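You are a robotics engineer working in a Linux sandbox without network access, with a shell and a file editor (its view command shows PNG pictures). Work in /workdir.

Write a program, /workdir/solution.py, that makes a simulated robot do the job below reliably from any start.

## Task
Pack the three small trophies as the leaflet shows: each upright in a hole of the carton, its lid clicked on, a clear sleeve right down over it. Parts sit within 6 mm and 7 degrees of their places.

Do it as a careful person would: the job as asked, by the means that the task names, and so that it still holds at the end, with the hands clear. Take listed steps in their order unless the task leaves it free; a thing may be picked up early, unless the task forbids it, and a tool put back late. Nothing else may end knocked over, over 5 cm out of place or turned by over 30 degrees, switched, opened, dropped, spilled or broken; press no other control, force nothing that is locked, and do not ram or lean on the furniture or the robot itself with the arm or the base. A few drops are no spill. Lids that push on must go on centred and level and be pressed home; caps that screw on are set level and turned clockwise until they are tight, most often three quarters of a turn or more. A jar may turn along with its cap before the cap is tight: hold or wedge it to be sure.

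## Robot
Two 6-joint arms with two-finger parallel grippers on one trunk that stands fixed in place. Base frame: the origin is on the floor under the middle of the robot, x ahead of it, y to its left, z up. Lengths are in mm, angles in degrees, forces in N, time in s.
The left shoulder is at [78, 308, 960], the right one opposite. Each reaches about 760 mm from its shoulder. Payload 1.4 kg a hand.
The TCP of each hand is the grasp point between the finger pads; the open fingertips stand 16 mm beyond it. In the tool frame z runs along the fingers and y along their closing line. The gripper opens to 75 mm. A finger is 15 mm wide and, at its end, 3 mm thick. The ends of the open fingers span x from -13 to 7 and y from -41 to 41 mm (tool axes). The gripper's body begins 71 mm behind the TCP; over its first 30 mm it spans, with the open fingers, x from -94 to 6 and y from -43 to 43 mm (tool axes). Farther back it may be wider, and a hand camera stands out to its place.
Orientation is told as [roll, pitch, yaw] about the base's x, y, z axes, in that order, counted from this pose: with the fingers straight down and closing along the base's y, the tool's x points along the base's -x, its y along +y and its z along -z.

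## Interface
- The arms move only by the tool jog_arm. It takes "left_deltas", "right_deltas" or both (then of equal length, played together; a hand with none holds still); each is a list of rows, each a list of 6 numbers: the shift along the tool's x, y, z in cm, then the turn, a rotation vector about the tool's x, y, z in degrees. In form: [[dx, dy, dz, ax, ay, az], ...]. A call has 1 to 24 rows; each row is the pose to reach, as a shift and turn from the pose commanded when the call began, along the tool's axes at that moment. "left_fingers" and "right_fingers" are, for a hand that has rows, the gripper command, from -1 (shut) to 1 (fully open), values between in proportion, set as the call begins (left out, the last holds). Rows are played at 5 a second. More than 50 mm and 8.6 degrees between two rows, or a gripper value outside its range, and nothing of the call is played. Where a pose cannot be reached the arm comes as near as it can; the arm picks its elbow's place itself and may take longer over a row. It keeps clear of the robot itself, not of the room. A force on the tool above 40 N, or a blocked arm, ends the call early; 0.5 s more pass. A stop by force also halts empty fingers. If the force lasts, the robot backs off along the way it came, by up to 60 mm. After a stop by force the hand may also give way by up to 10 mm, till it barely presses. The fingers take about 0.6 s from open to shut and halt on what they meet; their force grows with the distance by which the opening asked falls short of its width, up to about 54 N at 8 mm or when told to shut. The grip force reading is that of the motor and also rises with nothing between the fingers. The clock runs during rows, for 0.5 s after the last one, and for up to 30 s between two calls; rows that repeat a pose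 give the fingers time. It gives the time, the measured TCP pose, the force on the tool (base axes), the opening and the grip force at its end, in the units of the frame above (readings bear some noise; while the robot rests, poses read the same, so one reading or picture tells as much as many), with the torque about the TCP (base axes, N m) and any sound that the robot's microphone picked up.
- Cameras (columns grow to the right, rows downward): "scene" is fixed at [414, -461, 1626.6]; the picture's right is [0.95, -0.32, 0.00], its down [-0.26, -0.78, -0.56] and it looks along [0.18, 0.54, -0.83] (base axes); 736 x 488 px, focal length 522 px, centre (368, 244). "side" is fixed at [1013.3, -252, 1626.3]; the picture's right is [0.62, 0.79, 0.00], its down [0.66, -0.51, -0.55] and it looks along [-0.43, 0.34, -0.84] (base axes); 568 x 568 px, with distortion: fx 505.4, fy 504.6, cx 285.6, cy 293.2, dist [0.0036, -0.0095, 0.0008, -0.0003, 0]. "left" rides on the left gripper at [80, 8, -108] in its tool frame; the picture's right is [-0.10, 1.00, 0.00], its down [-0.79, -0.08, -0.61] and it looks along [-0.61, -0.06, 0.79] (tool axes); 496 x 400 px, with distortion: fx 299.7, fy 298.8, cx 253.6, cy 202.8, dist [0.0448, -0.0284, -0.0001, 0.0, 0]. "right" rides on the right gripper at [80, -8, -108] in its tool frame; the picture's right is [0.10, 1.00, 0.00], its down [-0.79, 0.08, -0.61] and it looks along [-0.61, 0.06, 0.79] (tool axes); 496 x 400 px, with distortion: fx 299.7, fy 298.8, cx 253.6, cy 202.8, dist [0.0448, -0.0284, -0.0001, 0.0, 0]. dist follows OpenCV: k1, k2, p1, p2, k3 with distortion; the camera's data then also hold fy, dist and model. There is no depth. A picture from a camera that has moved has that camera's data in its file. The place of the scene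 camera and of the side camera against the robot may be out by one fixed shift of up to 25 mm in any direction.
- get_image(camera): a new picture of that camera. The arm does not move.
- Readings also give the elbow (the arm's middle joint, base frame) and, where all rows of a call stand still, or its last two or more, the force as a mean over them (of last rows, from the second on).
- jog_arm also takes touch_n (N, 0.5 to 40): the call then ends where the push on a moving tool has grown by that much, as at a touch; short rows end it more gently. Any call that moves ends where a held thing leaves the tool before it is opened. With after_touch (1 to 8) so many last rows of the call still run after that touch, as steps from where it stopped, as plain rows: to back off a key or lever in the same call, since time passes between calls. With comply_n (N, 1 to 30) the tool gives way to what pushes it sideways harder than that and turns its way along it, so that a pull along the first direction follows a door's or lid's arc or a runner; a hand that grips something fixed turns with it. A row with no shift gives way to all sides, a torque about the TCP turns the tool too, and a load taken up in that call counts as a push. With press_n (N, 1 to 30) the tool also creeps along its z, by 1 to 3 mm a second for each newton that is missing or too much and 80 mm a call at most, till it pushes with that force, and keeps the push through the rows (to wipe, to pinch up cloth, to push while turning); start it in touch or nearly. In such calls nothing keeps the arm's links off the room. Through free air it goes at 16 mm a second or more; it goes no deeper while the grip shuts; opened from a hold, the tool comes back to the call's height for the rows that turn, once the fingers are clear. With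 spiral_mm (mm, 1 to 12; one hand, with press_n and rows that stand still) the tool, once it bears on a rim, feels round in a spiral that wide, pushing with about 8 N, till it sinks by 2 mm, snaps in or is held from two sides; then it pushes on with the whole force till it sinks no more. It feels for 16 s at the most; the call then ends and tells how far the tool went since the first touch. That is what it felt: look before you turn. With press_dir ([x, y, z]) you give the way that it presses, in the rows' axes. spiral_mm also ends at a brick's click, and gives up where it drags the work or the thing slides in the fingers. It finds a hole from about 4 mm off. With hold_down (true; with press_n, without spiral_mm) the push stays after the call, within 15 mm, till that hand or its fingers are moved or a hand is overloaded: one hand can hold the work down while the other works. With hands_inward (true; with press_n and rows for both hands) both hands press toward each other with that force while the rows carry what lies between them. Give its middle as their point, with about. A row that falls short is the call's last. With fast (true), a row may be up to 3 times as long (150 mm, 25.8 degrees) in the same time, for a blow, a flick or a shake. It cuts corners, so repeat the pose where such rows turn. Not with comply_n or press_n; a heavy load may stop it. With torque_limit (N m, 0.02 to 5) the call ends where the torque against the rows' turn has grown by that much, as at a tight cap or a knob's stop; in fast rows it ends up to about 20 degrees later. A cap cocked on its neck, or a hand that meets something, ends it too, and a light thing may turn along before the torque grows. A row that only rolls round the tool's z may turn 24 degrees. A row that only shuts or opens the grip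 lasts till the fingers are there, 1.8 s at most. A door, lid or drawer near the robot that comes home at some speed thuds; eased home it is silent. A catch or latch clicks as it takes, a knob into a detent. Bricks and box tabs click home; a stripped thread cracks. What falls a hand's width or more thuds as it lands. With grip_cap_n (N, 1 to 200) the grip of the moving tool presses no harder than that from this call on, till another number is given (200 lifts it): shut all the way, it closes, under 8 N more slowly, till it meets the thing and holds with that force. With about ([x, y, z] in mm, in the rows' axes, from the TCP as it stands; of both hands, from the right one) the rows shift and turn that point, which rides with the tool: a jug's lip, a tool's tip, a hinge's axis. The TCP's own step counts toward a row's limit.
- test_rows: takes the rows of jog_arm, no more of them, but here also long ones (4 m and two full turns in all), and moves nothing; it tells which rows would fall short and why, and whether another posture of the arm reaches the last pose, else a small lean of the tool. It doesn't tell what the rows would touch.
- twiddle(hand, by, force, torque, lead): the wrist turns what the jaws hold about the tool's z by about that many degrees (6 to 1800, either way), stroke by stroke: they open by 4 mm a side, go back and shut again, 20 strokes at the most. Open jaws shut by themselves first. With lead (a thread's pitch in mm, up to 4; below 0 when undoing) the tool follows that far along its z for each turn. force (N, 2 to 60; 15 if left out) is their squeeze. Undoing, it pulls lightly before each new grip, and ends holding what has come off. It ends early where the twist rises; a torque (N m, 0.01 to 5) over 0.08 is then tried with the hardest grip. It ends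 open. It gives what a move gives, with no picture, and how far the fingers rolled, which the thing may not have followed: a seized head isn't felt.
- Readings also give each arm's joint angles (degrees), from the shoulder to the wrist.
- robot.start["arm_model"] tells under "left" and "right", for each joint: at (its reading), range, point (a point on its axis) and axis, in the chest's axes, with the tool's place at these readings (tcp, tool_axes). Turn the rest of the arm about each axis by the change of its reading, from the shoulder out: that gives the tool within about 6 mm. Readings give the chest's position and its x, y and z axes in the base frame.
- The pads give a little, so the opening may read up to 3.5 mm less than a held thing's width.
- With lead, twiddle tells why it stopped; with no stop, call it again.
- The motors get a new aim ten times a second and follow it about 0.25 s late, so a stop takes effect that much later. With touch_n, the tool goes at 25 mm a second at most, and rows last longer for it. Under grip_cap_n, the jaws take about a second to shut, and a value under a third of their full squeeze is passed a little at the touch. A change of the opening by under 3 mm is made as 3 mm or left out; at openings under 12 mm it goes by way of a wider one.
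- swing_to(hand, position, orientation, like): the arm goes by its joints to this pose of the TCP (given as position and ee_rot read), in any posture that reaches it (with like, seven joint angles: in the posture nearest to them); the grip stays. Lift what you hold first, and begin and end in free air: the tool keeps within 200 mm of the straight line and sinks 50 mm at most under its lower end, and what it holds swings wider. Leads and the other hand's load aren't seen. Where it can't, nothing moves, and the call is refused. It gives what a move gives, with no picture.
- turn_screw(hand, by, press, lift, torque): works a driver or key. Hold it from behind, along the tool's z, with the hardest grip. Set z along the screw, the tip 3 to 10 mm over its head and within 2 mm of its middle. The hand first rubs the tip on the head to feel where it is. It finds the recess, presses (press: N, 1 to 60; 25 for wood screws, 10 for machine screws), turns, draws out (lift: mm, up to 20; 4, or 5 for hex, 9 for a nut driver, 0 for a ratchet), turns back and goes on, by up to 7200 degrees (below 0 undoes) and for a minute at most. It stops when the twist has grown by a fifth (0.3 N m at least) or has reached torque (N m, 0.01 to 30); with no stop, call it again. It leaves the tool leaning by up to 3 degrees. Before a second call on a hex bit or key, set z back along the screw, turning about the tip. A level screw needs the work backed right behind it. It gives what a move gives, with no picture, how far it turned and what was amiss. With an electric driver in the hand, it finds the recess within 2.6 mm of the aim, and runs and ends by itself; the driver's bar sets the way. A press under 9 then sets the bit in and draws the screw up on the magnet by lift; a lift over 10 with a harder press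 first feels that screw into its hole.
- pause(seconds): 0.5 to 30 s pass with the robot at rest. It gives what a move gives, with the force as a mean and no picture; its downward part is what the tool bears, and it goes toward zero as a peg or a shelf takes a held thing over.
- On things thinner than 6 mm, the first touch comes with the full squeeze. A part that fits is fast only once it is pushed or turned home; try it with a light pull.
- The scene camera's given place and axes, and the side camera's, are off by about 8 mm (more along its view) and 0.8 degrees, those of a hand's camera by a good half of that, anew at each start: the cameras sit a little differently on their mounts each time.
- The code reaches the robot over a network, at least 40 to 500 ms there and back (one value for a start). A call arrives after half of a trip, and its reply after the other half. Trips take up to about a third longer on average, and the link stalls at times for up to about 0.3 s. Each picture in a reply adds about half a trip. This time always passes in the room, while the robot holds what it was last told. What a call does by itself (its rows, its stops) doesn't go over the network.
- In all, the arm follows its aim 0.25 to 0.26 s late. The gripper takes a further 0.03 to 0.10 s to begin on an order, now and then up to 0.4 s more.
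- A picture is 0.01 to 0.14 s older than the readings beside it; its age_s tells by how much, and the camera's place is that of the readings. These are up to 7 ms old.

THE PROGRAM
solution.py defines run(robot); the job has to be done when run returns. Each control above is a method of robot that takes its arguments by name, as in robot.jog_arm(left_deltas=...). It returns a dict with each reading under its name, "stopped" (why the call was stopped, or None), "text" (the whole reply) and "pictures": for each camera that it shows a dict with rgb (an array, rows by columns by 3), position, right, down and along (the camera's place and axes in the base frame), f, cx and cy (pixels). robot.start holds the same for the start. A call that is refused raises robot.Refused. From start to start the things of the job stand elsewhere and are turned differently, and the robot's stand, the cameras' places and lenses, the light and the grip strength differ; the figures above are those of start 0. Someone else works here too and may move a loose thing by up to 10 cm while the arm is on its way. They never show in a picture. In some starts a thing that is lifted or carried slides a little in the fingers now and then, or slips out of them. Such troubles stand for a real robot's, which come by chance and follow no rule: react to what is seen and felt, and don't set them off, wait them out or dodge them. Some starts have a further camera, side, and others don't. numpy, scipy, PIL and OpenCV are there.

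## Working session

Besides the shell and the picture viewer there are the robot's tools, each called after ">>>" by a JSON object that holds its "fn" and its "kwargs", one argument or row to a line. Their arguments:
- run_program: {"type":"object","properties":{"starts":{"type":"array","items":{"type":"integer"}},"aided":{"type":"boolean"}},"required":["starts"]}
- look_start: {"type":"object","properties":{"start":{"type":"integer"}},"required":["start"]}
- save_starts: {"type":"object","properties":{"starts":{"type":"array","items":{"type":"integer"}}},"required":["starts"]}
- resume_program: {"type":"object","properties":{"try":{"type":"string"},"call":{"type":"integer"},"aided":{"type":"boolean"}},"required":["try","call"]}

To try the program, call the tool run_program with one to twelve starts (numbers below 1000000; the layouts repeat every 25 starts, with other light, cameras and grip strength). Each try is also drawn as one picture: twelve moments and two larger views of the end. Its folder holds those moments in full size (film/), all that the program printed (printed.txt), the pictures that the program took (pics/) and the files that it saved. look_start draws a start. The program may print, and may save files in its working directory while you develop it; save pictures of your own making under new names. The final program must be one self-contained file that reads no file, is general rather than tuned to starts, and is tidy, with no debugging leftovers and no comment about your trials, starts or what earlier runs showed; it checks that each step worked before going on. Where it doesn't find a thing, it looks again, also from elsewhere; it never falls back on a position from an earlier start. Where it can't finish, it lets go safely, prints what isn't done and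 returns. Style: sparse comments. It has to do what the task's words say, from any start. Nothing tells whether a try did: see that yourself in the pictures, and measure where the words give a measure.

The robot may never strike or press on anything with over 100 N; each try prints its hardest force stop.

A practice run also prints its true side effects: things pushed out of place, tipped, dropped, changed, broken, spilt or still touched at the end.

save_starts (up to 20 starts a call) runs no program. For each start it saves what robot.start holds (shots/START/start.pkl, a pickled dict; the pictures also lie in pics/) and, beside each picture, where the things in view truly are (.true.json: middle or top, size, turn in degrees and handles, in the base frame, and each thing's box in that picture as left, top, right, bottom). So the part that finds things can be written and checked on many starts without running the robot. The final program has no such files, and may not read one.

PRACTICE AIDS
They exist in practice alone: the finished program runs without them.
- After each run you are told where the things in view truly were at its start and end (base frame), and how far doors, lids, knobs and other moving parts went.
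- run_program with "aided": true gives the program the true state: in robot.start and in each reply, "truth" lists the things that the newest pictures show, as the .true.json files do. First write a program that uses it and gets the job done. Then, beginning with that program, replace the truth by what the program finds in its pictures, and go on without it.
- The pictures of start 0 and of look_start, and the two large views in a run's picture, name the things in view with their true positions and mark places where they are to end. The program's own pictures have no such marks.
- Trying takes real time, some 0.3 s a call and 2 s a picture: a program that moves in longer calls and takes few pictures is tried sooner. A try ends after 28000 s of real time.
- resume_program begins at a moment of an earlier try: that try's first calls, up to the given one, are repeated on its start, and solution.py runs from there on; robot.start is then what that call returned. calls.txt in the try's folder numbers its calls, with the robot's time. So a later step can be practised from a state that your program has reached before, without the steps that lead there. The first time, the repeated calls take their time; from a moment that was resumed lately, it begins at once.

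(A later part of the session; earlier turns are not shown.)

```bash
cd /workdir; cat src/g_job.py; ps aux | grep fake | head; cat /tmp/o1 /tmp/o2 | sed 's/  */ /g' | head -60
```

```text
# ---------------------------------------------------------------- the job

GRIP_FORCE = {"trophy": 25, "lid": 200, "sleeve": 16}
LIFT = {"trophy": 70, "lid": 40, "sleeve": 40}
# Heights over its seat: where a part arrives, and where it passes the hole's mouth, the cup's rim, the ribs or the cell's walls.
HOVER = {"trophy": 52, "lid": 26, "sleeve": 178}
NARROWS = {"trophy": [(29, 14)], "lid": [(10, 1)], "sleeve": [(98, 80), (18, 3)]}
NUDGES = shift([0, 0, -0.5, -0.5], [0, 0, 2, -2])
# What the other hand looks at meanwhile: heights over the seat, radius, and from what distance and elevation.
WATCHED = {"trophy": ((35, 70, 140), 25, 220, 45), "lid": ((-15, 25), 22, 160, 30), "sleeve": ((15, 25, 160), 36, 260, 35)}
MOST_TROUBLES = 20


class Job(Scene):
    def __init__(self, robot):
        super().__init__(robot)
        self.in_a_row = 0

    def look_posts(self, arm, part, tool, gap):
        """Postures just short of a grasp from which the part shows well: one from another angle, then the best."""
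        pitch, back = grid([0, -15, 15, -30, 30, -45, 45, -60, 60], [APPROACH, APPROACH + 30])
        q = arm.inverse(tool @ turn("y", pitch) @ shift(z=-back))
        able = [0, *np.flatnonzero((arm.room(q) > 3) & (self.clearance(arm, q, gap) > 15))]
        q, pitch, back = q[able], pitch[able], back[able]
        views = [self.last_view[arm].imagined(posture, gap) for posture in q]
        shown = [len(in_sight(part, view, self.things)[0]) * norm(np.cross(unit(view.frame[:3, 3] - part.middle), part.frame[:3, 2])) for view in views]
        merit = np.minimum(shown, 70) - np.abs(pitch) / 3 - back / 5
        best = merit.argmax()
        merit += np.minimum(np.abs(pitch - pitch[best]), 30)
        merit[best] -= 30
        return q[[merit.argmax(), best]]

    def grasp(self, arm, part, tool):
        """Takes a part from where it rests, or from the other hand."""
        other, hold = self.other(arm), inv(tool) @ part.frame
        gap = opening(part.kind, inv(hold))
        for _ in range(3):
            views, prior = ([self.picture(other)], gripped(other, 2)) if other.held is part else ([], resting(part, 6))
            for q in self.look_posts(arm, part, part.frame @ inv(hold), gap):
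                self.travel(arm, q, gap)
                views.insert(0, self.picture(arm))
            if self.track(views, [part], [prior]) < 8:
                break
        else:
            raise Trouble(f"the {part.kind} does not keep still")
        tool = part.frame @ inv(hold)
        if lean(inv(tool) @ arm.tool) > 8:
            self.travel(arm, arm.inverse(tool @ shift(z=-APPROACH)))
        for back in (APPROACH / 2, 0):
            arm.glide(tool @ shift(z=-back))
            arm.settle(tool @ shift(z=-back), within=1.3, tries=2)
        arm.send([arm.aim], 0, grip_cap_n=GRIP_FORCE[part.kind])
        height = along(inv(hold), 6)[2]
        if abs(arm.gap - width(part.kind, inv(hold))) > 6:
            self.let_go(arm, gap)
            raise Trouble(f"the {arm.side} hand missed the {part.kind}")
        hold = inv(arm.tool) @ part.frame @ shift(z=height)
        centred = shift(*hold[:3, 3] * [1, 0, 1]) @ turn("y", np.degrees(np.arctan2(hold[0, 2], hold[2, 2])))
        part.frame = arm.tool @ moved_onto(hold, centred) @ shift(z=-height)
        arm.take(part)

    def let_go(self, arm, least_gap=0.0):
        arm.release(max(arm.gap + 20, least_gap))
        arm.glide(arm.tool @ shift(z=-APPROACH))

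    def rate_seat(self, arm, part, cell, grips):
        return self.rate(arm, part, self.seat(part.kind, cell), grips, HOVER[part.kind], 6 if part.kind == "lid" else 1)

    def rank_cells(self, kind):
        """A handicap for each open cell: how much harder the others get once it is filled."""
        ghosts = {cell: Thing(kind, self.seat(kind, cell)) for cell in self.open_cells(kind)}

        def effort(cell):
            return np.mean([min(8, self.rate_seat(arm, ghosts[cell], cell, SETTING_HOLDS[kind])[0].min()) for arm in self.arms])

        now, harm = {cell: effort(cell) for cell in ghosts}, {}
        for cell, ghost in ghosts.items():
            self.things.append(ghost)
            harm[cell] = sum(effort(later) - now[later] for later in ghosts if later != cell)
            self.things.pop()
        return harm

    def setting_costs(self, arm, part, cells):
        return np.min([self.rate_seat(arm, part, cell, SETTING_HOLDS[part.kind])[0] + handicap for cell, handicap in cells.items()], 0)

    def fetch(self, parts, cells):
        """Picks up the part that takes the least trouble to get to one of the cells."""
        kind, options = parts[0].kind, []
        sets = {arm: self.setting_costs(arm, parts[0], cells) for arm in self.arms}
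        for arm, part in itertools.product(self.arms, parts):
            # A part at the end of the reach goes first, while the way to it is free.
            urgency = max(min(norm((part.frame - a.base)[:2, 3]) for a in self.arms) - 720, 0) / 4
            # A part held low has to change hands once, one held by its top twice; the last resort is to put it down on the way.
            for grips, onward in ((SETTING_HOLDS, sets[arm]), (LOW_HOLDS, sets[self.other(arm)].min() + 3.5), (TOP_HOLDS, sets[arm].min() + 7)):
                if kind in grips:
                    costs, tools = self.rate(arm, part, part.frame, grips[kind], self.lift(part))
                    costs += np.minimum(onward, 20) - urgency + self.in_a_row * (self.random.random(len(costs)) + self.random.random())
                    options.append((costs.min(), arm, part, tools[costs.argmin()]))
        cost, arm, part, tool = min(options, key=lambda option: option[0])
        if cost < np.inf:
            self.pick_up(arm, part, tool)
        elif kind == "lid" and lean(part.frame) < 10 and not self.over_carton(part):
            self.rake(part)
        else:
            raise Trouble(f"no {kind} can be reached")

    def pick_up(self, arm, part, tool):
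        self.park(self.other(arm))
        self.grasp(arm, part, tool)
        part.home = None if self.over_carton(part) else part.frame
        arm.glide(shift(z=self.lift(part)) @ arm.tool)

    def lift(self, part):
        return (HOVER if self.over_carton(part) else LIFT)[part.kind]

    def over_carton(self, part):
        return (np.abs(place(inv(self.carton.frame), part.middle)[0, :2]) < [135, 55]).all()

    def hand_over(self, giver, cells):
        taker, part = self.other(giver), giver.held
        if part.kind not in LOW_HOLDS:
            meeting = None
        elif at_top(part.kind, inv(giver.hold)):
            grips = LOW_HOLDS[part.kind]
            meeting = self.meeting(giver, grips, 2 * np.abs(grips[:, 2, 2] - 0.3) + self.setting_costs(giver, part, cells).min())
        else:
            meeting = self.meeting(giver, SETTING_HOLDS[part.kind], self.setting_costs(taker, part, cells))
        if meeting is None:
            return self.put_down(giver, pass_on=True)
        gives, takes = meeting
        self.park(taker)
        self.travel(giver, giver.inverse(gives))
        self.grasp(taker, part, giver.tool @ inv(gives) @ takes)
        self.let_go(giver)
        self.park(giver)

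    def put_down(self, arm, pass_on=False):
        """Puts the held part back, or on a free spot; to pass it on, where the other hand reaches it."""
        part, draw, count, options = arm.held, self.random, 1500, []
        stance, slants = (shift(z=4) @ LYING_TROPHY, [0, 0, 0, 20, 45]) if part.kind == "trophy" else (np.eye(4), [0])
        spots, slants = pose(position=draw.uniform([180, -90, 0], [400, 130, 0], (count, 3))), draw.choice(slants, count)
        frames = self.bench @ spots @ turn("z", draw.uniform(0, 360, count)) @ stance @ turn("y", -slants)
        if part.home is not None and not pass_on:
            frames[0], slants[0] = part.home, -10
        free = self.distance(place(frames, part.skin()) * [1, 1, 0] + along(self.bench, 32) * UP, [part]).min(1)
        for i in np.flatnonzero(free > 5)[:80]:
            costs, tools = self.rate(arm, part, frames[i], inv(arm.hold)[None], 70)
            if pass_on and costs[0] < np.inf:
                costs += min(self.rate(self.other(arm), part, frames[i], SETTING_HOLDS[part.kind][::3], 70)[0].min(), 10)
            options.append((costs[0] + slants[i] + 40 / free[i], tools[0]))
        cost, tool = min(options, key=lambda option: option[0], default=(np.inf, None))
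        if cost == np.inf:
            raise Trouble(f"no room to put the {part.kind} down")
        self.park(self.other(arm))
        self.travel(arm, arm.inverse(shift(z=70) @ tool))
        arm.glide(tool)
        self.let_go(arm)

    def rake(self, lid):
        """Draws a lid that lies beyond reach nearer, with a sleeve held over it."""
        arm, over, options = min(self.arms, key=lambda arm: norm((lid.frame - arm.base)[:2, 3])), shift(*along(lid.frame, 10)), []
        pull = 65 * unit((arm.base - lid.frame)[:3, 3] * [1, 1, 0])
        for sleeve in (t for t in self.all("sleeve") if t.cell is None):
            costs, tools = self.rate(arm, sleeve, sleeve.frame, SETTING_HOLDS["sleeve"], LIFT["sleeve"])
            costs += self.rate(arm, sleeve, over, SETTING_HOLDS["sleeve"], 50)[0] + norm(sleeve.middle - lid.middle - pull) / 50
            options.append((costs.min(), sleeve, tools[costs.argmin()]))
        cost, sleeve, tool = min(options, key=lambda option: option[0], default=(np.inf, None, None))
        if cost == np.inf:
            raise Trouble("no lid can be reached")
        self.pick_up(arm, sleeve, tool)
        costs, tools = self.rate(arm, sleeve, over, inv(arm.hold)[None], 50)
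        if costs[0] < np.inf and self.clearance(arm, arm.line(shift(*pull + 10 * UP) @ tools[0], shift(z=10) @ tools[0]), skip=[lid]).min() > 0:
            self.travel(arm, arm.inverse(shift(z=50) @ tools[0]))
            for step in (-50 * UP, pull, 50 * UP):
                arm.glide(shift(*step) @ arm.tool, 0.25)
            lid.frame = shift(*0.75 * pull) @ lid.frame
        self.put_down(arm)

    def bearer(self, kind, cell):
        return self.placed("trophy", cell) if kind == "lid" else self.carton

    def line_up(self, arm, cell, posts, height, within):
        """Brings the held part over its seat, as the cameras see them; returns the tool's pose at the seat."""
        part, lid = arm.held, self.placed("lid", cell)
        below = [self.bearer(part.kind, cell)] + [lid] * (height == HOVER["sleeve"])
        for _ in range(6):
            surprise = self.track(self.watch(arm, posts), [part, *below], [gripped(arm), *(resting(thing, 4) for thing in below)])
            seat = self.seat(part.kind, cell)
            if part.kind == "sleeve" and height > SLEEVE_HEIGHT / 2:
                # Till it is over the ribs, a sleeve follows the trophy's lean.
                seat = shift(*0.7 * (lid.frame - seat)[:2, 3]) @ seat
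            goal, off = moved_onto(part.frame, seat) @ inv(arm.hold), inv(seat) @ part.frame
            if norm(off[:2, 3]) > 5 or lean(off) > 2:
                arm.glide(shift(z=height) @ goal)
            arm.settle(shift(z=height) @ goal, arm.hold[:3, 3], 0.7 * within)
            if surprise < 5 and norm(off[:2, 3]) < 3 * within and lean(off) < 2 * within:
                return goal
        raise Trouble(f"the {part.kind} will not line up")

    def creep(self, arm, goal, top, bottom):
        """Lowers the held part in small steps; tells whether it got down."""
        for height in np.repeat(np.arange(top - 3, bottom - 1, -3), 2):
            arm.settle(shift(z=height) @ goal, arm.hold[:3, 3], 1.2, 1)
            off = (arm.held.frame - shift(z=height) @ goal @ arm.hold)[:3, 3]
            if off[2] > 4.5 or norm(off[:2]) > 5:
                return False
        if arm.held.kind == "lid":
            arm.press(arm.held.frame[:3, 3], 22)
            return arm.snapped
        return True

    def lower(self, arm, cell, posts):
        part, arm.snapped = arm.held, False
        goal = self.line_up(arm, cell, posts, HOVER[part.kind], 2.5)
        for top, bottom in NARROWS[part.kind]:
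            for nudge in NUDGES:
                arm.glide(shift(z=top) @ goal)
                goal = self.line_up(arm, cell, posts, top, 1.5)
                if self.creep(arm, nudge @ goal, top, bottom):
                    break
            else:
                raise Trouble(f"the {part.kind} does not go home")
        if part.kind != "lid":
            arm.glide(shift(z=-1.5) @ goal, 0.2)
            if (part.frame - goal @ arm.hold)[2, 3] > 5:
                raise Trouble(f"the {part.kind} does not go right down")

    def watch_posts(self, arm, cell, tool):
        """Two postures from which the other hand sees the held part go into its seat."""
        part, watcher = arm.held, self.other(arm)
        heights, radius, distance, elevation = WATCHED[part.kind]
        points = place(self.seat(part.kind, cell), np.vstack([radius * SQUARE + z * UP for z in heights]))
        busy = arm.inverse(np.array([*shift(z=HOVER[part.kind] * np.array([0.2, 0, 0.5, 1])) @ tool, tool @ shift(z=-APPROACH)]))
        own, eyes, posts = [part] + [t for t in self.things if t.cell == cell], [(tool @ arm.mount)[:3, 3]], []
        for _ in range(2):
            q = self.viewpoint(self.last_view[watcher], points, distance, elevation, eyes, own, busy)
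            if q is not None:
                posts.append(q)
                eyes = [(watcher.forward(q) @ watcher.mount)[:3, 3]]
        return posts

    def set_in(self, arm, cell, tool):
        """Sets the held part in its place while the other hand watches."""
        part, watcher = arm.held, self.other(arm)
        base, hover = self.bearer(part.kind, cell), shift(z=HOVER[part.kind]) @ tool
        self.park(watcher)
        self.travel(arm, arm.inverse(hover))
        posts = self.watch_posts(arm, cell, tool)
        if posts:
            self.travel(watcher, posts[0], OPEN)
        try:
            self.lower(arm, cell, posts)
        except Trouble:
            if not (part.kind == "lid" and arm.snapped):
                arm.glide(shift(z=max(hover[2, 3] - arm.tool[2, 3], 5)) @ arm.tool)
                raise
        part.frame = moved_onto(part.frame, self.seat(part.kind, cell))
        self.let_go(arm)
        part.cell = cell
        self.track(self.watch(arm, posts), [part, base], [resting(part, 1.5, 5), resting(base, 3)])
        if not self.seated(part, cell):
            part.cell = None
            raise Trouble(f"the {part.kind} did not stay in its place")

    def advance(self, kind):
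        """Takes the next step toward having one more part of a kind in its place."""
        cells, arm = self.rank_cells(kind), next((arm for arm in self.arms if arm.held), None)
        if arm is None:
            parts = [part for part in self.all(kind) if part.cell is None]
            if not parts:
                raise Trouble(f"a {kind} is nowhere to be seen")
            return self.fetch([part for part in parts if self.over_carton(part)] or parts, cells)
        if arm.held.kind != kind:
            return self.put_down(arm)
        rated = {cell: self.rate_seat(arm, arm.held, cell, inv(arm.hold)[None]) for cell in cells}
        cell = min(cells, key=lambda cell: rated[cell][0][0] + cells[cell])
        costs, tools = rated[cell]
        return self.set_in(arm, cell, tools[0]) if costs[0] < np.inf else self.hand_over(arm, cells)

    def pack(self):
        self.explore()
        troubles, fresh = 0, False
        for _ in range(70):
            try:
                if not fresh:
                    self.take_stock(widely=self.in_a_row > 1)
                    fresh = True
                kind = next((kind for kind in PARTS if self.open_cells(kind)), None)
                if kind is None:
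                    return
                self.advance(kind)
                self.in_a_row = 0
            except Trouble as trouble:
                print(f"Trying again: {trouble}.")
                troubles, self.in_a_row, fresh = troubles + 1, self.in_a_row + 1, False
                if troubles > MOST_TROUBLES or self.in_a_row > 6:
                    break
        raise Trouble("too much went wrong")

    def withdraw(self):
        for arm in sorted(self.arms, key=lambda arm: arm.held is not None):
            with contextlib.suppress(Trouble):
                if arm.held:
                    self.put_down(arm)
                self.park(arm)


def run(robot):
    job = Job(robot)
    try:
        job.pack()
    except (Trouble, robot.Refused) as trouble:
        print(f"Giving up: {trouble}.")
    job.withdraw()
    missing = [f"{kind} in cell {cell + 1}" for kind in PARTS for cell in range(3) if not job.placed(kind, cell)]
    print("Not done: " + ", ".join(missing) + "." if missing else "All three trophies are packed.")
agent     4511  0.0  0.0   4320  2636 ?        S    04:25   0:00 grep fake
0 tL^-55>0 tL_85 tR^60>2 tL_85 tR^55>1 lL^57>2 lR^51>1 lR^54>0 sR^60>2 sR^75>0 sR^70>1(c3) 525s 24
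2 tL^-70>0(w454) tL_80 tR^75>2 tL_85 tR^90>1(c4) lL^42>2 lL^45>1 lL^39>0(w346) sL^45>0 sL^50>1 sL^65>2(c3) 548s 29
4 tL^-55>0 tL_85 tR^30>2 tL_80 tR^25>1 lR^45>1 lR^42>2 lR^48>0 sR^45>2 sR^50>0 sR^50>1 527s 28
8 tL^-55>0 tL_90 tR^45>2 tL_90 tR^60>1 lR^48>1 lR^51>2 lR^51>0 sR^55>2 sR^65>0 sR^65>1(c3) 530s 22
10 tL^-55>0 tL_85 tR^45>2 tL_85 tR^25>1 lR^42>1 lR^18>2 lR^42>0 sR^35>2 sR^50>0 sR^45>1 522s 34
12 tL^-55>0 tL_85 tR^45>2 tL_85 tR^30>1 lR^42>1 lR^42>2 lR^24>0 sR^35>2 sR^50>0 sR^40>1 506s 38
14 tL^-55>0 tL_95 tR^35>2 tL^125 tR_-120 tL^50>1(w366) lR^51>0 lR^48>1(w357) lR^48>2 sR^50>2 sR^65>0 sR^65>1(c3) 562s 21
16 tL^-55>0 tL_85 tR^25>2 tL_85 tR^30>1 lR^45>1 lR^45>2 lL^33>0 sR^45>2 sR^55>0 sR^50>1 503s 40
18 tL^-55>0 tL_90 tR^30>2 tL_85 tR^25>1 lR^48>1 lR^48>2 lR^48>0 sR^50>2 sR^65>0 sR^55>1 535s 23
20 tL^-55>0 tL_85 tR^25>2 tL_90 tR^20>1 lR^42>1 lR^39>2 lR^51>0 sR^45>2 sR^40>1 sR^45>0 540s 26
22 tL^-55>0(w411) tL_95 tR^40>2 tL_95 tR^50>1 lR^51>2 lR^51>1 sR^80 PUT[0, 0, 0] lR^54>0 sR^65>2 sR^70>0 sR^80>1(c3) 582s 24
24 tL^-60>0 tL_85 tR^35>2 tL_85 tR^35>1 lL^51>2 lL^39>1 lL^30>0 sR^40>2 sR^40>1 sL^60>0 507s 41
26 tL^-55>0 tL_85 tR^45>2 tL_85 tR^30>1 lR^39>1 lR^36>2 lR^21>0 sR^35>2 sR^45>0 sR^35>1 503s 39
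28 tL^-55>0 tL_85 tR^30>2 tL_85 tR^25>1 lR^42>1 lR^42>2 lR^39>0 sR^40>2 sR^50>0 sR^50>1 520s 29
30 tL^-55>0 tL_90 tR^60>2 tL_90 tR^65>1(w359) lL^57>0 lR^51>2 lR^51>1(w332) sR^60>2 sR^70>0 sR^70>1(c3) 528s 24
32 tL^-55>0 tL_90 tR^30>2 tL_85 tR^30>1 lR^51>1 lR^48>0 lR^42>2 sR^50>2 sR^60>0 sR^65>1(c3) 514s 26
34 tL^-70>0(w480) tL_85 tR^90>2 tL^110 tR_-115 PUT !no room to put the trophy down. tL^35>1 lL^36>1 lL^39>0 lL^45>2 sL^50>2 sL^50>0 sL^60>1(c3) 574s 30
38 tL^-55>0 tL_85 tR^30>2 tL_85 tR^25>1 lR^42>1 lR^36>2 lR^21>0 sR^35>2 sR^50>0 sR^35>1 537s 37
40 tL^-55>0 tL_85 tR^35>2 tL_85 tR^25>1 lR^42>1 lR^39>2 lR^51>0 sR^40>2 sR^55>0 sR^50>1 497s 33
42 tL^-60>0(w477) tL_95 tR^40>2 tL^125 tR_-105 tL^55>1 lR^48>1 lR^51>0 lR^45>2 sR^55>2 sR^65>0 sR^65>1(c3) 571s 23
44 tL^-55>0(w336) tL_85 tR^60>2 tL_80 tR^40>1 lR^48>1 lR^48>2 lL^57>0 sR^50>2 sR^65>0 sR^50>1(c4) 519s 28
46 tL^-65>0 tL_85 tR^20>2 tL_85 tR^30>1 lR^42>1 lR^39>2 lR^36>0 sR^35>2(w335) sR^45>0 sR^35>1 515s 38
48 tL^-55>0 tL_85 tR^35>2 tL_85 tR^35>1 lR^51>1 lR^42>2 lR^51>0 sR^50>2 sR^65>0 sR^65>1(c3) 527s 26
50 tL^-55>0 tL_85 tR^50>2 tL_90 tR^65>1 lL^57>2 lR^51>1 lR^54>0 sR^60>2 sR^75>0 sR^70>1(c3) 525s 24
52 tL_80 tR^80>2 tL^-85 tR_-110 tL^40>0(w393) tL_85 tR^85>1 lL^39>2 lL^45>1 lL^39>0 sL^45>0 sL^50>1 sL^65>2(c3) 599s 32
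54 tL^-55>0 tL_85 tR^55>2 tL_80 tR^40>1 lR^45>1 lR^42>2 lR^48>0 sR^45>2 sR^50>0 sR^50>1 503s 28
56 tL^-55>0 tL_85 tR^45>2 tL_85 tR^25>1 lR^42>1 lR^42>2 lR^42>0 sR^40>2 sR^45>0 sR^50>1 542s 36
58 tL^-55>0 tL_85 tR^50>2 tL_85 tR^25>1 lR^42>1 lR^39>2 lR^45>0 sR^40>2 sR^50>0 sR^50>1 500s 35
62 tL^-60>0 tL_85 tR^70>2 tL_85 tR^75>1 lL^48>1 lL^51>2 lL^51>0(w349) sL^80>2 sL^60>0 sR^80>1(c2) 569s 28
64 tL^-60>0(w497) tL_85 tR^75>2 tL_85 tR^75>1 lL^45>1 lL^51>2 lL^54>0 sL^55>0 sL^70>2 !no sleeve can be reached. !no sleeve can be reached. FAIL too much went wrong 507s 28
66 tL^-55>0 tL_90 tR^25>2 tL_90 tR^40>1 lR^51>0 lR^51>1 lR^51>2 sR^50>2 sR^70>0 sR^60>1 514s 24
68 tL^-55>0 tL_90 tR^25>2 tL_85 tR^30>1 lR^48>1 lR^48>2 lR^48>0 sR^50>2 sR^65>0 sR^55>1 545s 23
72 tL^-60>0 tL_85 tR^25>2(w341) tL_85 tR^35>1 lL^54>2 lL^39>1 lL^24>0 sR^40>2 sR^60>0 sR^45>1 519s 38
74 tL^-55>0 tL_85 tR^30>2 tL_85 tR^55>1 lL^57>2 lR^51>1 lR^51>0 sR^55>2 sR^75>0 sR^65>1(c3) 513s 24
76 tL^-70>0(w506) tL_85 tR^60>2 tL_85 tR^60>1 lL^36>2 lL^42>1 lL^36>0(w331) sL^40>0 sL^50>1 sL^60>2(c3) 551s 28
78 tL^-55>0 tL_85 tR^40>2 tL_85 tR^25>1 lR^42>1 lR^42>2 lR^39>0 sR^40>2 sR^55>0 sR^50>1 517s 28
80 tL_85 tR^-10>2 tL_85 tR^45>1 tL^-85 tR_-105 tL^-10>0 lL^36>1 lR^30>2 lL^36>0 sR^35>2 sL^50>0 sR^45>1 581s 46
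82 tL^-55>0 tL_90 tR^35>2 tL_85 tR^35>1 lR^51>1 lR^51>0 lR^42>2 sR^50>2 sR^60>0 sR^65>1(c3) 511s 24
84 tL^-55>0 tL_85 tR^35>2 tL_85 tR^30>1 lR^42>2 lR^42>1 lR^39>0 sR^35>2 sR^50>0 sR^45>1 515s 29
86 tL^-55>0 tL_85 tR^35>2 tL_85 tR^20>1 lR^42>0 lR^45>1 lR^39>2 sR^40>2 sR^45>0 sR^40>1 533s 32
1 tL^-75>0(w438) tL_85 tR^90>2 tL_85 tR^65>1 lL^36>2 lL^42>1 lL^36>0 sL^40>0 sL^50>1 sL^60>2(c3) 551s 31
3 tL^-55>0 tL_85 tR^50>2 tL_85 tR^40>1 lR^42>1 lR^42>2 lR^39>0 sR^40>2(w344) sR^55>0 sR^55>1 529s 27
5 tL^-55>0 tL_90 tR^50>2 tL_90 tR^60>1(w344) lL^57>0 lR^51>2 lR^51>1 sR^60>2 sR^70>0 sR^70>1(c3)(w348) 525s 21
7 tL^-55>0 tL_85 tR^25>2 tL_85 tR^20>1 lR^42>1 lR^42>2 lR^45>0 sR^40>2(w330) sR^50>0 sR^40>1 521s 35
9 tL^-55>0 tL_85 tR^40>1 tL_85 tR^35>2 lR^42>2 lR^42>1 lR^39>0 sR^40>2 sR^50>0 sR^45>1 529s 31
13 tL^-55>0 tL_85 tR^45>2 tL_85 tR^30>1 lR^42>1 lR^36>2 lR^21>0 sR^35>2 sR^50>0 sR^35>1 508s 39
15 tL^-55>0 tL_90 tR^50>2 tL_85 tR^55>1 lR^51>0 lR^51>1 lR^54>2 sR^55>2 sR^70>0 sR^65>1(c3) 529s 21
17 tL^-60>0 tL_85 tR^30>2 tL_85 tR^35>1 lR^42>1 lR^39>2 lR^18>0 sR^35>2 sR^35>1 sR^45>0 505s 40
19 tL^-55>0 tL_85 tR^55>2 tL_80 tR^35>1 lR^48>1 lR^51>2 lL^57>0 sR^50>2 sR^65>0 sR^50>1(c4) 518s 28
21 tL^-55>0 tL_90 tR^50>2 tL_95 tR^55>1 lL^57>0 lR^48>2 lR^54>1 sR^60>2 sR^70>0 sR^70>1(c3) 520s 19
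23 tL^-55>0 tL_85 tR^55>2 tL_85 tR^30>1 lR^48>1 lR^42>2 lL^54>0 sR^45>2 sR^55>0 sR^55>1 514s 30
25 tL^-55>0 tL_85 tR^45>2 tL_85 tR^20>1 lR^42>2 lR^45>1 lR^39>0 sR^40>2 sR^50>0 sR^40>1 532s 31
27 tL^-55>0 tL_85 tR^35>2 tL_85 tR^30>1 lR^48>0 lR^45>1 lR^39>2 sR^45>2 sR^55>0 sR^45>1 516s 27
29 tL^-55>0 tL_85 tR^50>2 tL_80 tR^30>1 lR^45>1 lR^42>2 lR^48>0 sR^45>2 sR^55>0 sR^50>1 506s 28
31 tL^-55>0 tL_100 tR^55>2 tL^125 tR_-120 tL^55>1 lR^51>0 lR^51>1 lR^54>2 sR^60>2 sR^70>0 sR^75>1(c3) 536s 22
33 tL^-55>0 tL_85 tR^30>2 tL_85 tR^35>1 lR^42>1 lR^39>2 lR^45>0 sR^40>2 sR^50>0 sR^45>1 518s 35
35 tL_95 tR^35>2 tL^-60 tR_-120 tL^60>0 tL^125 tR_-120 tL^65>1 lR^51>1(w340) lR^30>2 lR^51>0 sR^50>2 sR^70>0 sR^60>1 619s 24
37 tL^-55>0 tL_85 tR^30>2 tL_85 tR^30>1 lR^42>0 lR^42>2 lR^39>1 sR^40>2 sR^45>0 sR^40>1(w342) 536s 33
39 tL^-55>0 tL_85 tR^45>2 tL_85 tR^35>1 lR^42>1 lR^48>0 lR^39>2 sR^40>2 sR^45>0 sR^50>1 512s 29
43 tL^-55>0 tL_90 tR^30>2 tL_85 tR^30>1 lR^48>1 lR^48>2 lR^48>0 sR^45>2 sR^65>0 sR^55>1 516s 21
```

```bash
cd /workdir; cat src/c_calib.py
```

```text
# ---------------------------------------------------------------- pictures and calibration

def camera_frame(picture):
    axes = np.array([picture["right"], picture["down"], picture["along"]]).T
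    return pose(Rotation.from_matrix(axes).as_matrix(), picture["position"])


def sample(image, pixels, how=cv2.INTER_LINEAR):
    if pixels.size == 0:
        return np.zeros(pixels.shape[:-1] + image.shape[2:])
    flat = np.nan_to_num(pixels).reshape(-1, pixels.shape[-2], 2).astype(np.float32)
    return cv2.remap(image, flat, None, how).reshape(pixels.shape[:-1] + image.shape[2:])


def ramp(value, low, high):
    return np.clip((value - low) / (high - low), 0, 1)


GREEN, GOLD, BLUE, BROWN, CLEAR, EDGE = range(6)


class View:
    """An undistorted picture of a hand camera, with the state of both arms as it was taken."""

    def __init__(self, picture, arm, other):
        self.lens = np.array([[picture["f"], 0, picture["cx"] - 0.5], [0, picture.get("fy", picture["f"]), picture["cy"] - 0.5], [0, 0, 1]])
        raw = np.ascontiguousarray(picture["rgb"], np.uint8)
        self.rgb, self.covered = (cv2.undistort(a, self.lens, np.array(picture.get("dist", np.zeros(5)))) for a in (raw, np.ones_like(raw[..., 0])))
        arm.note(camera_frame(picture) @ inv(arm.nominal_mount))
        self.arm, self.bent, self.gap = arm, arm.bent, arm.gap
        self.other_state = other, other.bent, other.gap
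        self.spots = self.cached = None

    @property
    def frame(self):
        return self.arm.forward(self.arm.true_angles(self.bent)) @ self.arm.mount

    @property
    def doubt(self):
        """How far the camera may be from where it is reckoned."""
        return 0.85 + 6 * (1 - self.arm.trim_angles(self.bent)[1][0])

    @property
    def other(self):
        arm, bent, gap = self.other_state
        return arm, arm.true_angles(bent), gap

    def imagined(self, q, gap):
        """A stand-in for the view from another posture, good for telling what would be in sight."""
        view, other = copy.copy(self), self.other_state[0]
        view.bent, view.gap, view.other_state = self.arm.bent_for(q), gap, (other, other.bent, other.gap)
        view.cached = None, None, view.free(2).astype(np.float32)
        return view

    def pixels(self, seen):
        return (seen @ self.lens.T)[..., :2] / np.maximum(seen[..., 2:], 1e-3)

    def project(self, points):
        return self.pixels(place(inv(self.frame), points))

    def rays(self, pixels):
        return unit(vec(pixels[..., 0], pixels[..., 1], 1) @ inv(self.lens).T @ self.frame[:3, :3].T)

    def on_plane(self, pixels, height):
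        eye, rays = self.frame[:3, 3], self.rays(pixels)
        return eye + rays * (height - eye[2]) / np.minimum(rays[..., 2:], -1e-3)

    def free(self, margin):
        """Mask of the pixels that the camera's own hand leaves free."""
        mask = np.zeros(self.rgb.shape[:2], np.uint8)
        mask[1:-1, 1:-1] = 1
        blocks = [vec(*grid([-94, 7], [-62, 62], [-64, -90]))]
        for s, i in itertools.product((-1, 1), range(len(FINGER_Z) - 1)):
            blocks.append(np.vstack([vec([7, 7, -FINGER_BACK[k]], s * (self.gap / 2 + np.array([0, FINGER_THICK[k], 0])), FINGER_Z[k])
                                     for k in (i, i + 1)]))
        for block in blocks:
            corners = self.pixels(place(inv(self.arm.mount), block))
            cv2.fillConvexPoly(mask, cv2.convexHull(corners.round().astype(np.int32)), 0)
        mask[1:] = np.minimum.accumulate(mask[1:], 0)
        return cv2.erode(mask * self.covered, np.ones((2 * margin + 1,) * 2, np.uint8))

    def layers(self):
        """The smoothed picture, how well each pixel matches each colour, and the free mask."""
        if self.cached is None:
            smooth, free = cv2.GaussianBlur(self.rgb.astype(np.float32), (0, 0), 0.7), self.free(2)
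            top = smooth.max(2)
            grey = (top - smooth.min(2) < 0.3 * top) & (top > 60) & (top < 240) & (free > 0)
            cast = np.median(smooth[grey] / smooth[grey].mean(1, keepdims=True), 0) if grey.sum() > 2000 else 1
            r, g, b = np.moveaxis(smooth / cast, -1, 0)
            warm = (np.minimum(r, g) - b) / (top + 15)
            colours = [ramp((g - r - 0.1 * b) / (g + 12), 0.1, 0.3),
                       np.maximum(ramp(warm, 0.2, 0.38) * ramp(r / (g + 1), 0.85, 0.97), ramp(r, 235, 250) * ramp(warm, 0.03, 0.12)),
                       ramp((b - np.maximum(r, g)) / (b + 12), 0.12, 0.35),
                       ramp((r - b) / (r + 12), 0.1, 0.3),
                       cv2.GaussianBlur(np.clip(8 * (b - r) / (b + r + 20), -2, 2), (0, 0), 1)]
            self.cached = smooth, np.dstack(colours).astype(np.float16), free.astype(np.float32)
        return self.cached

    def colour(self, which):
        return self.layers()[1][..., which].astype(np.float32)

    def edges(self):
        """For each pixel a complex number: how clear an edge is there, and twice the heading of its level normal."""
        green = self.layers()[0][..., 1]
        (rows, columns), (down, right) = np.indices(green.shape), np.gradient(green)
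        normal = vec(right, down, -right * columns - down * rows) @ (self.lens @ self.frame[:3, :3].T @ [1, 1j, 0])
        steep = right ** 2 + down ** 2
        return steep / (steep + (1 + 0.01 * green) ** 2) * normal ** 2 / (np.abs(normal) ** 2 + 1e-9)

    def features(self):
        if self.spots is None:
            sift = cv2.SIFT_create(900, contrastThreshold=0.012, enable_precise_upscale=True)
            points, marks = sift.detectAndCompute(cv2.cvtColor(self.rgb, cv2.COLOR_RGB2GRAY), self.free(8))
            keep = [i for i, p in enumerate(points) if p.size < 9]
            self.spots = np.array([points[i].pt for i in keep]).reshape(-1, 2)
            self.marks = np.sqrt(marks[keep] / marks[keep].sum(1, keepdims=True)) if keep else np.zeros((0, 128))
        return self.spots, self.marks


class Calibration:
    """Finds joint offsets and camera mounts that make the hand cameras' pictures agree with each other."""

    SPREAD = np.tile([1.7, 1, 1, 5, 5, 5, 6, 6, 10, 0.6, 0.6, 0.6, 5, 8, 5, 0.2, 0.2, 0.5], 2)
    STRAY = np.array([0.5, 0.5, 0.5, 0.08, 0.08, 0.08])
    # The outer edge of a finger as its camera sees it: height along the tool's z, thickness.
    FINGER_EDGE = np.array([[12, 2.3], [-13, 6.9], [-44, 20.1], [-54, 23.45]])

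    def __init__(self, arms):
        self.arms, self.views, self.matches, self.finger_edges = arms, [], [], {}

    def add(self, view):
        spots, marks = view.features()
        if len(spots) < 10:
            return
        starts = np.cumsum([0] + [len(v.spots) for v in self.views])
        rays, eye, mine = view.rays(spots), view.frame[:3, 3], np.arange(len(spots))
        for start, earlier in zip(starts, self.views):
            base = eye - earlier.frame[:3, 3]
            likeness = marks @ earlier.marks.T
            theirs = likeness.argmax(1)
            best, good = likeness[mine, theirs], likeness.argmax(0)[theirs] == mine
            likeness[mine, theirs] = 0
            good &= 1 - best < 0.55 * (1 - likeness.max(1))
            good &= np.abs((unit(np.cross(base, rays)) * earlier.rays(earlier.spots[theirs])).sum(1)) < 0.2
            if good.sum() >= 6 and norm(base) > 15:
                self.matches.append(np.c_[starts[-1] + mine[good], start + theirs[good]])
        self.views.append(view)

    def measure_fingers(self, arm, views):
        """Places the camera on its hand by the open fingers, which stand out in the mean of many pictures."""
        mean = cv2.GaussianBlur(np.mean([v.rgb.max(2) for v in views], 0).astype(np.float32), (0, 0), 0.7)
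        edge = np.vstack([np.linspace(a, b, 12)[1:-1] for a, b in zip(self.FINGER_EDGE, self.FINGER_EDGE[1:])])
        slope = np.repeat(np.diff(self.FINGER_EDGE, axis=0), 10, 0)
        half, pixels = views[0].gap / 2, views[0].pixels
        points = np.vstack([vec(7, s * (half + edge[:, 1]), edge[:, 0]) for s in (-1, 1)] + [vec(7, [-half - 0.5, half + 0.5] * 3, 13.8)])
        tangents = unit(np.vstack([vec(0, slope[:, 1], s * slope[:, 0]) for s in (-1, 1)] + [vec(0, np.ones(6), 0)]))

        def outline(error):
            to_camera = inv(arm.nominal_mount @ from_step(error))
            at = pixels(place(to_camera, points))
            return at, unit(pixels(place(to_camera, points + tangents)) - at)[..., ::-1] * [1, -1]

        errors = vec(*grid(np.arange(-14, 14.1, 1), np.arange(-14, 14.1, 1), np.arange(-24, 24.1, 2)), 0, 0, 0)
        at, normals = outline(errors)
        error = errors[np.tanh((sample(mean, at + 3 * normals) - sample(mean, at - 3 * normals)) / 40).sum(1).argmax()]
        for reach in (5, 2.5):
            at, normals = outline(error)
            steps = np.arange(-reach, reach + 0.01, 0.1)
            lines = at[:, None] + normals[:, None] * steps[:, None]
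            rise = sample(mean, lines + normals[:, None], cv2.INTER_CUBIC) - sample(mean, lines - normals[:, None], cv2.INTER_CUBIC)
            found = at + normals * steps[rise.argmax(1), None]

            def misses(error, found=found, normals=normals):
                return ((outline(error)[0] - found) * normals).sum(-1)

            for _ in range(4):
                miss = misses(error)
                slopes = (misses(error + 1e-3 * np.eye(6)[:3]) - miss).T * 1e3
                weights = 1 / (1 + (3 * miss / reach) ** 2)
                error = error - np.r_[np.linalg.solve(slopes.T * weights @ slopes, slopes.T * weights @ miss), 0, 0, 0]
        if np.median(np.abs(misses(error))) < 0.8:
            arm.mount_error, self.finger_edges[arm] = error, misses

    def reckoned(self, errors):
        frames = np.zeros((len(self.views), 4, 4))
        for arm, own in zip(self.arms, errors.reshape(2, -1)):
            arm.correct(own)
            its = [i for i, view in enumerate(self.views) if view.arm is arm]
            frames[its] = arm.forward(arm.true_angles(np.reshape([self.views[i].bent for i in its], (-1, 6)))) @ arm.mount
        return frames

    def disagreement(self, cameras, gate):
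        """Curvature and slope, by steps of the cameras, of the squared misses of the matches that pass the gate."""
        matches = np.vstack(self.matches)
        owner = np.repeat(np.arange(len(self.views)), [len(v.spots) for v in self.views])
        seen = np.vstack([(v.spots - v.lens[:2, 2]) / np.diag(v.lens)[:2] for v in self.views])
        rays, eyes = unit(np.einsum("nij,nj->ni", cameras[owner, :3, :3], vec(*seen.T, 1))), cameras[owner, :3, 3]
        first, second = (np.cross(eyes[matches[:, 0]] - eyes[matches[:, 1]], rays[m]) for m in matches.T)
        good = matches[300 * np.abs((first * rays[matches[:, 1]]).sum(1)) < gate * np.sqrt((first ** 2 + second ** 2).sum(1))]
        if len(good) < 30:
            raise Trouble("the hand cameras' pictures do not agree")
        if gate > 4:
            used, track = good.ravel(), np.repeat(np.arange(len(good)), 2)
        else:
            labels = connected_components(sparse.coo_matrix((np.ones(len(good)), good.T), (len(seen),) * 2), directed=False)[1]
            used = np.unique(good)
            track = np.unique(labels[used], return_inverse=True)[1]
        owner, seen, rays, eyes, rows = owner[used], seen[used], rays[used], eyes[used], np.arange(len(used) + 1)
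        gather, to_camera = sparse.csc_matrix((np.ones(len(used)), track, rows)), cameras[owner, :3, :3].transpose(0, 2, 1)

        def per_track(blocks):
            return (gather @ blocks.reshape(len(used), -1)).reshape(-1, *blocks.shape[1:])

        across, pull = np.eye(3) - rays[:, :, None] * rays[:, None, :], np.ones((len(used), 1, 1))
        for _ in range(4):
            points = np.linalg.solve(per_track(across * pull) + 1e-9 * np.eye(3), per_track(across @ eyes[..., None] * pull))
            local = np.einsum("nij,nj->ni", to_camera, points[track, :, 0] - eyes)
            miss = 300 * (local[:, :2] / local[:, 2:] - seen)
            trust = (local[:, 2] > 80) * (local[:, 2] < 4000) / (1 + (miss ** 2).sum(1) / (gate / 3) ** 2)
            pull = (trust * (300 / np.maximum(local[:, 2], 80)) ** 2 + 1e-9)[:, None, None]
        slopes = (300 * np.sqrt(trust) / local[:, 2])[:, None, None] * (np.eye(3)[:2] - (local[:, :2] / local[:, 2:])[..., None] * UP)
        by_camera, by_point = np.concatenate([-slopes, np.radians(np.cross(slopes, local[:, None]))], -1), slopes @ to_camera
        whiten = inv(np.linalg.cholesky(per_track(by_point.transpose(0, 2, 1) @ by_point) + 1e-9 * np.eye(3))).transpose(0, 2, 1)
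        system = sparse.hstack([sparse.bsr_matrix((by_camera, owner, rows), (2 * len(used), 6 * len(cameras))), (miss * np.sqrt(trust)[:, None]).reshape(-1, 1)])
        absorbed = sparse.bsr_matrix((by_point @ whiten[track], track, rows)).T @ system
        return (system.T @ system - absorbed.T @ absorbed).toarray()[:-1] / (gate / 2) ** 2

    def solve(self, new_views, gates):
        """Bundle adjustment; `gates` are the shrinking pixel errors up to which a match counts.

        Besides the arms' errors, each view has a small one of its own.
        """
        for view in new_views:
            self.add(view)
        if not self.matches:
            raise Trouble("the hand cameras' pictures have nothing in common")
        x = np.concatenate([np.r_[arm.offsets, arm.mount_error, arm.trim_error] for arm in self.arms] + [np.zeros(6 * len(self.views))])
        errors, strays = np.split(x, [len(self.SPREAD)])
        for gate in gates:
            varied = np.array([self.reckoned(errors + e) for e in 1e-3 * np.eye(len(errors))])
            cameras = self.reckoned(errors)
            chain = np.c_[to_step((inv(cameras) @ varied).reshape(-1, 4, 4)).reshape(len(errors), -1).T * 1e3, np.eye(len(strays))]
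            spread = np.concatenate([self.SPREAD] + [self.STRAY * np.repeat([view.doubt, 1], 3) for view in self.views])
            system = chain.T @ self.disagreement(cameras @ from_step(strays.reshape(-1, 6)), gate)
            curvature, slope = system[:, :-1] @ chain + np.diag(spread ** -2), system[:, -1] + x / spread ** 2
            for arm, misses in self.finger_edges.items():
                own = 18 * self.arms.index(arm) + np.arange(6, 12)
                miss = misses(x[own])
                slopes = (misses(x[own] + 1e-3 * np.eye(6)) - miss) * 1e3
                curvature[np.ix_(own, own)] += slopes / (1 + miss ** 2) @ slopes.T
                slope[own] += slopes / (1 + miss ** 2) @ miss
            x -= np.linalg.solve(curvature, slope)
        self.reckoned(errors)
        return strays.reshape(-1, 6).std(0)
```

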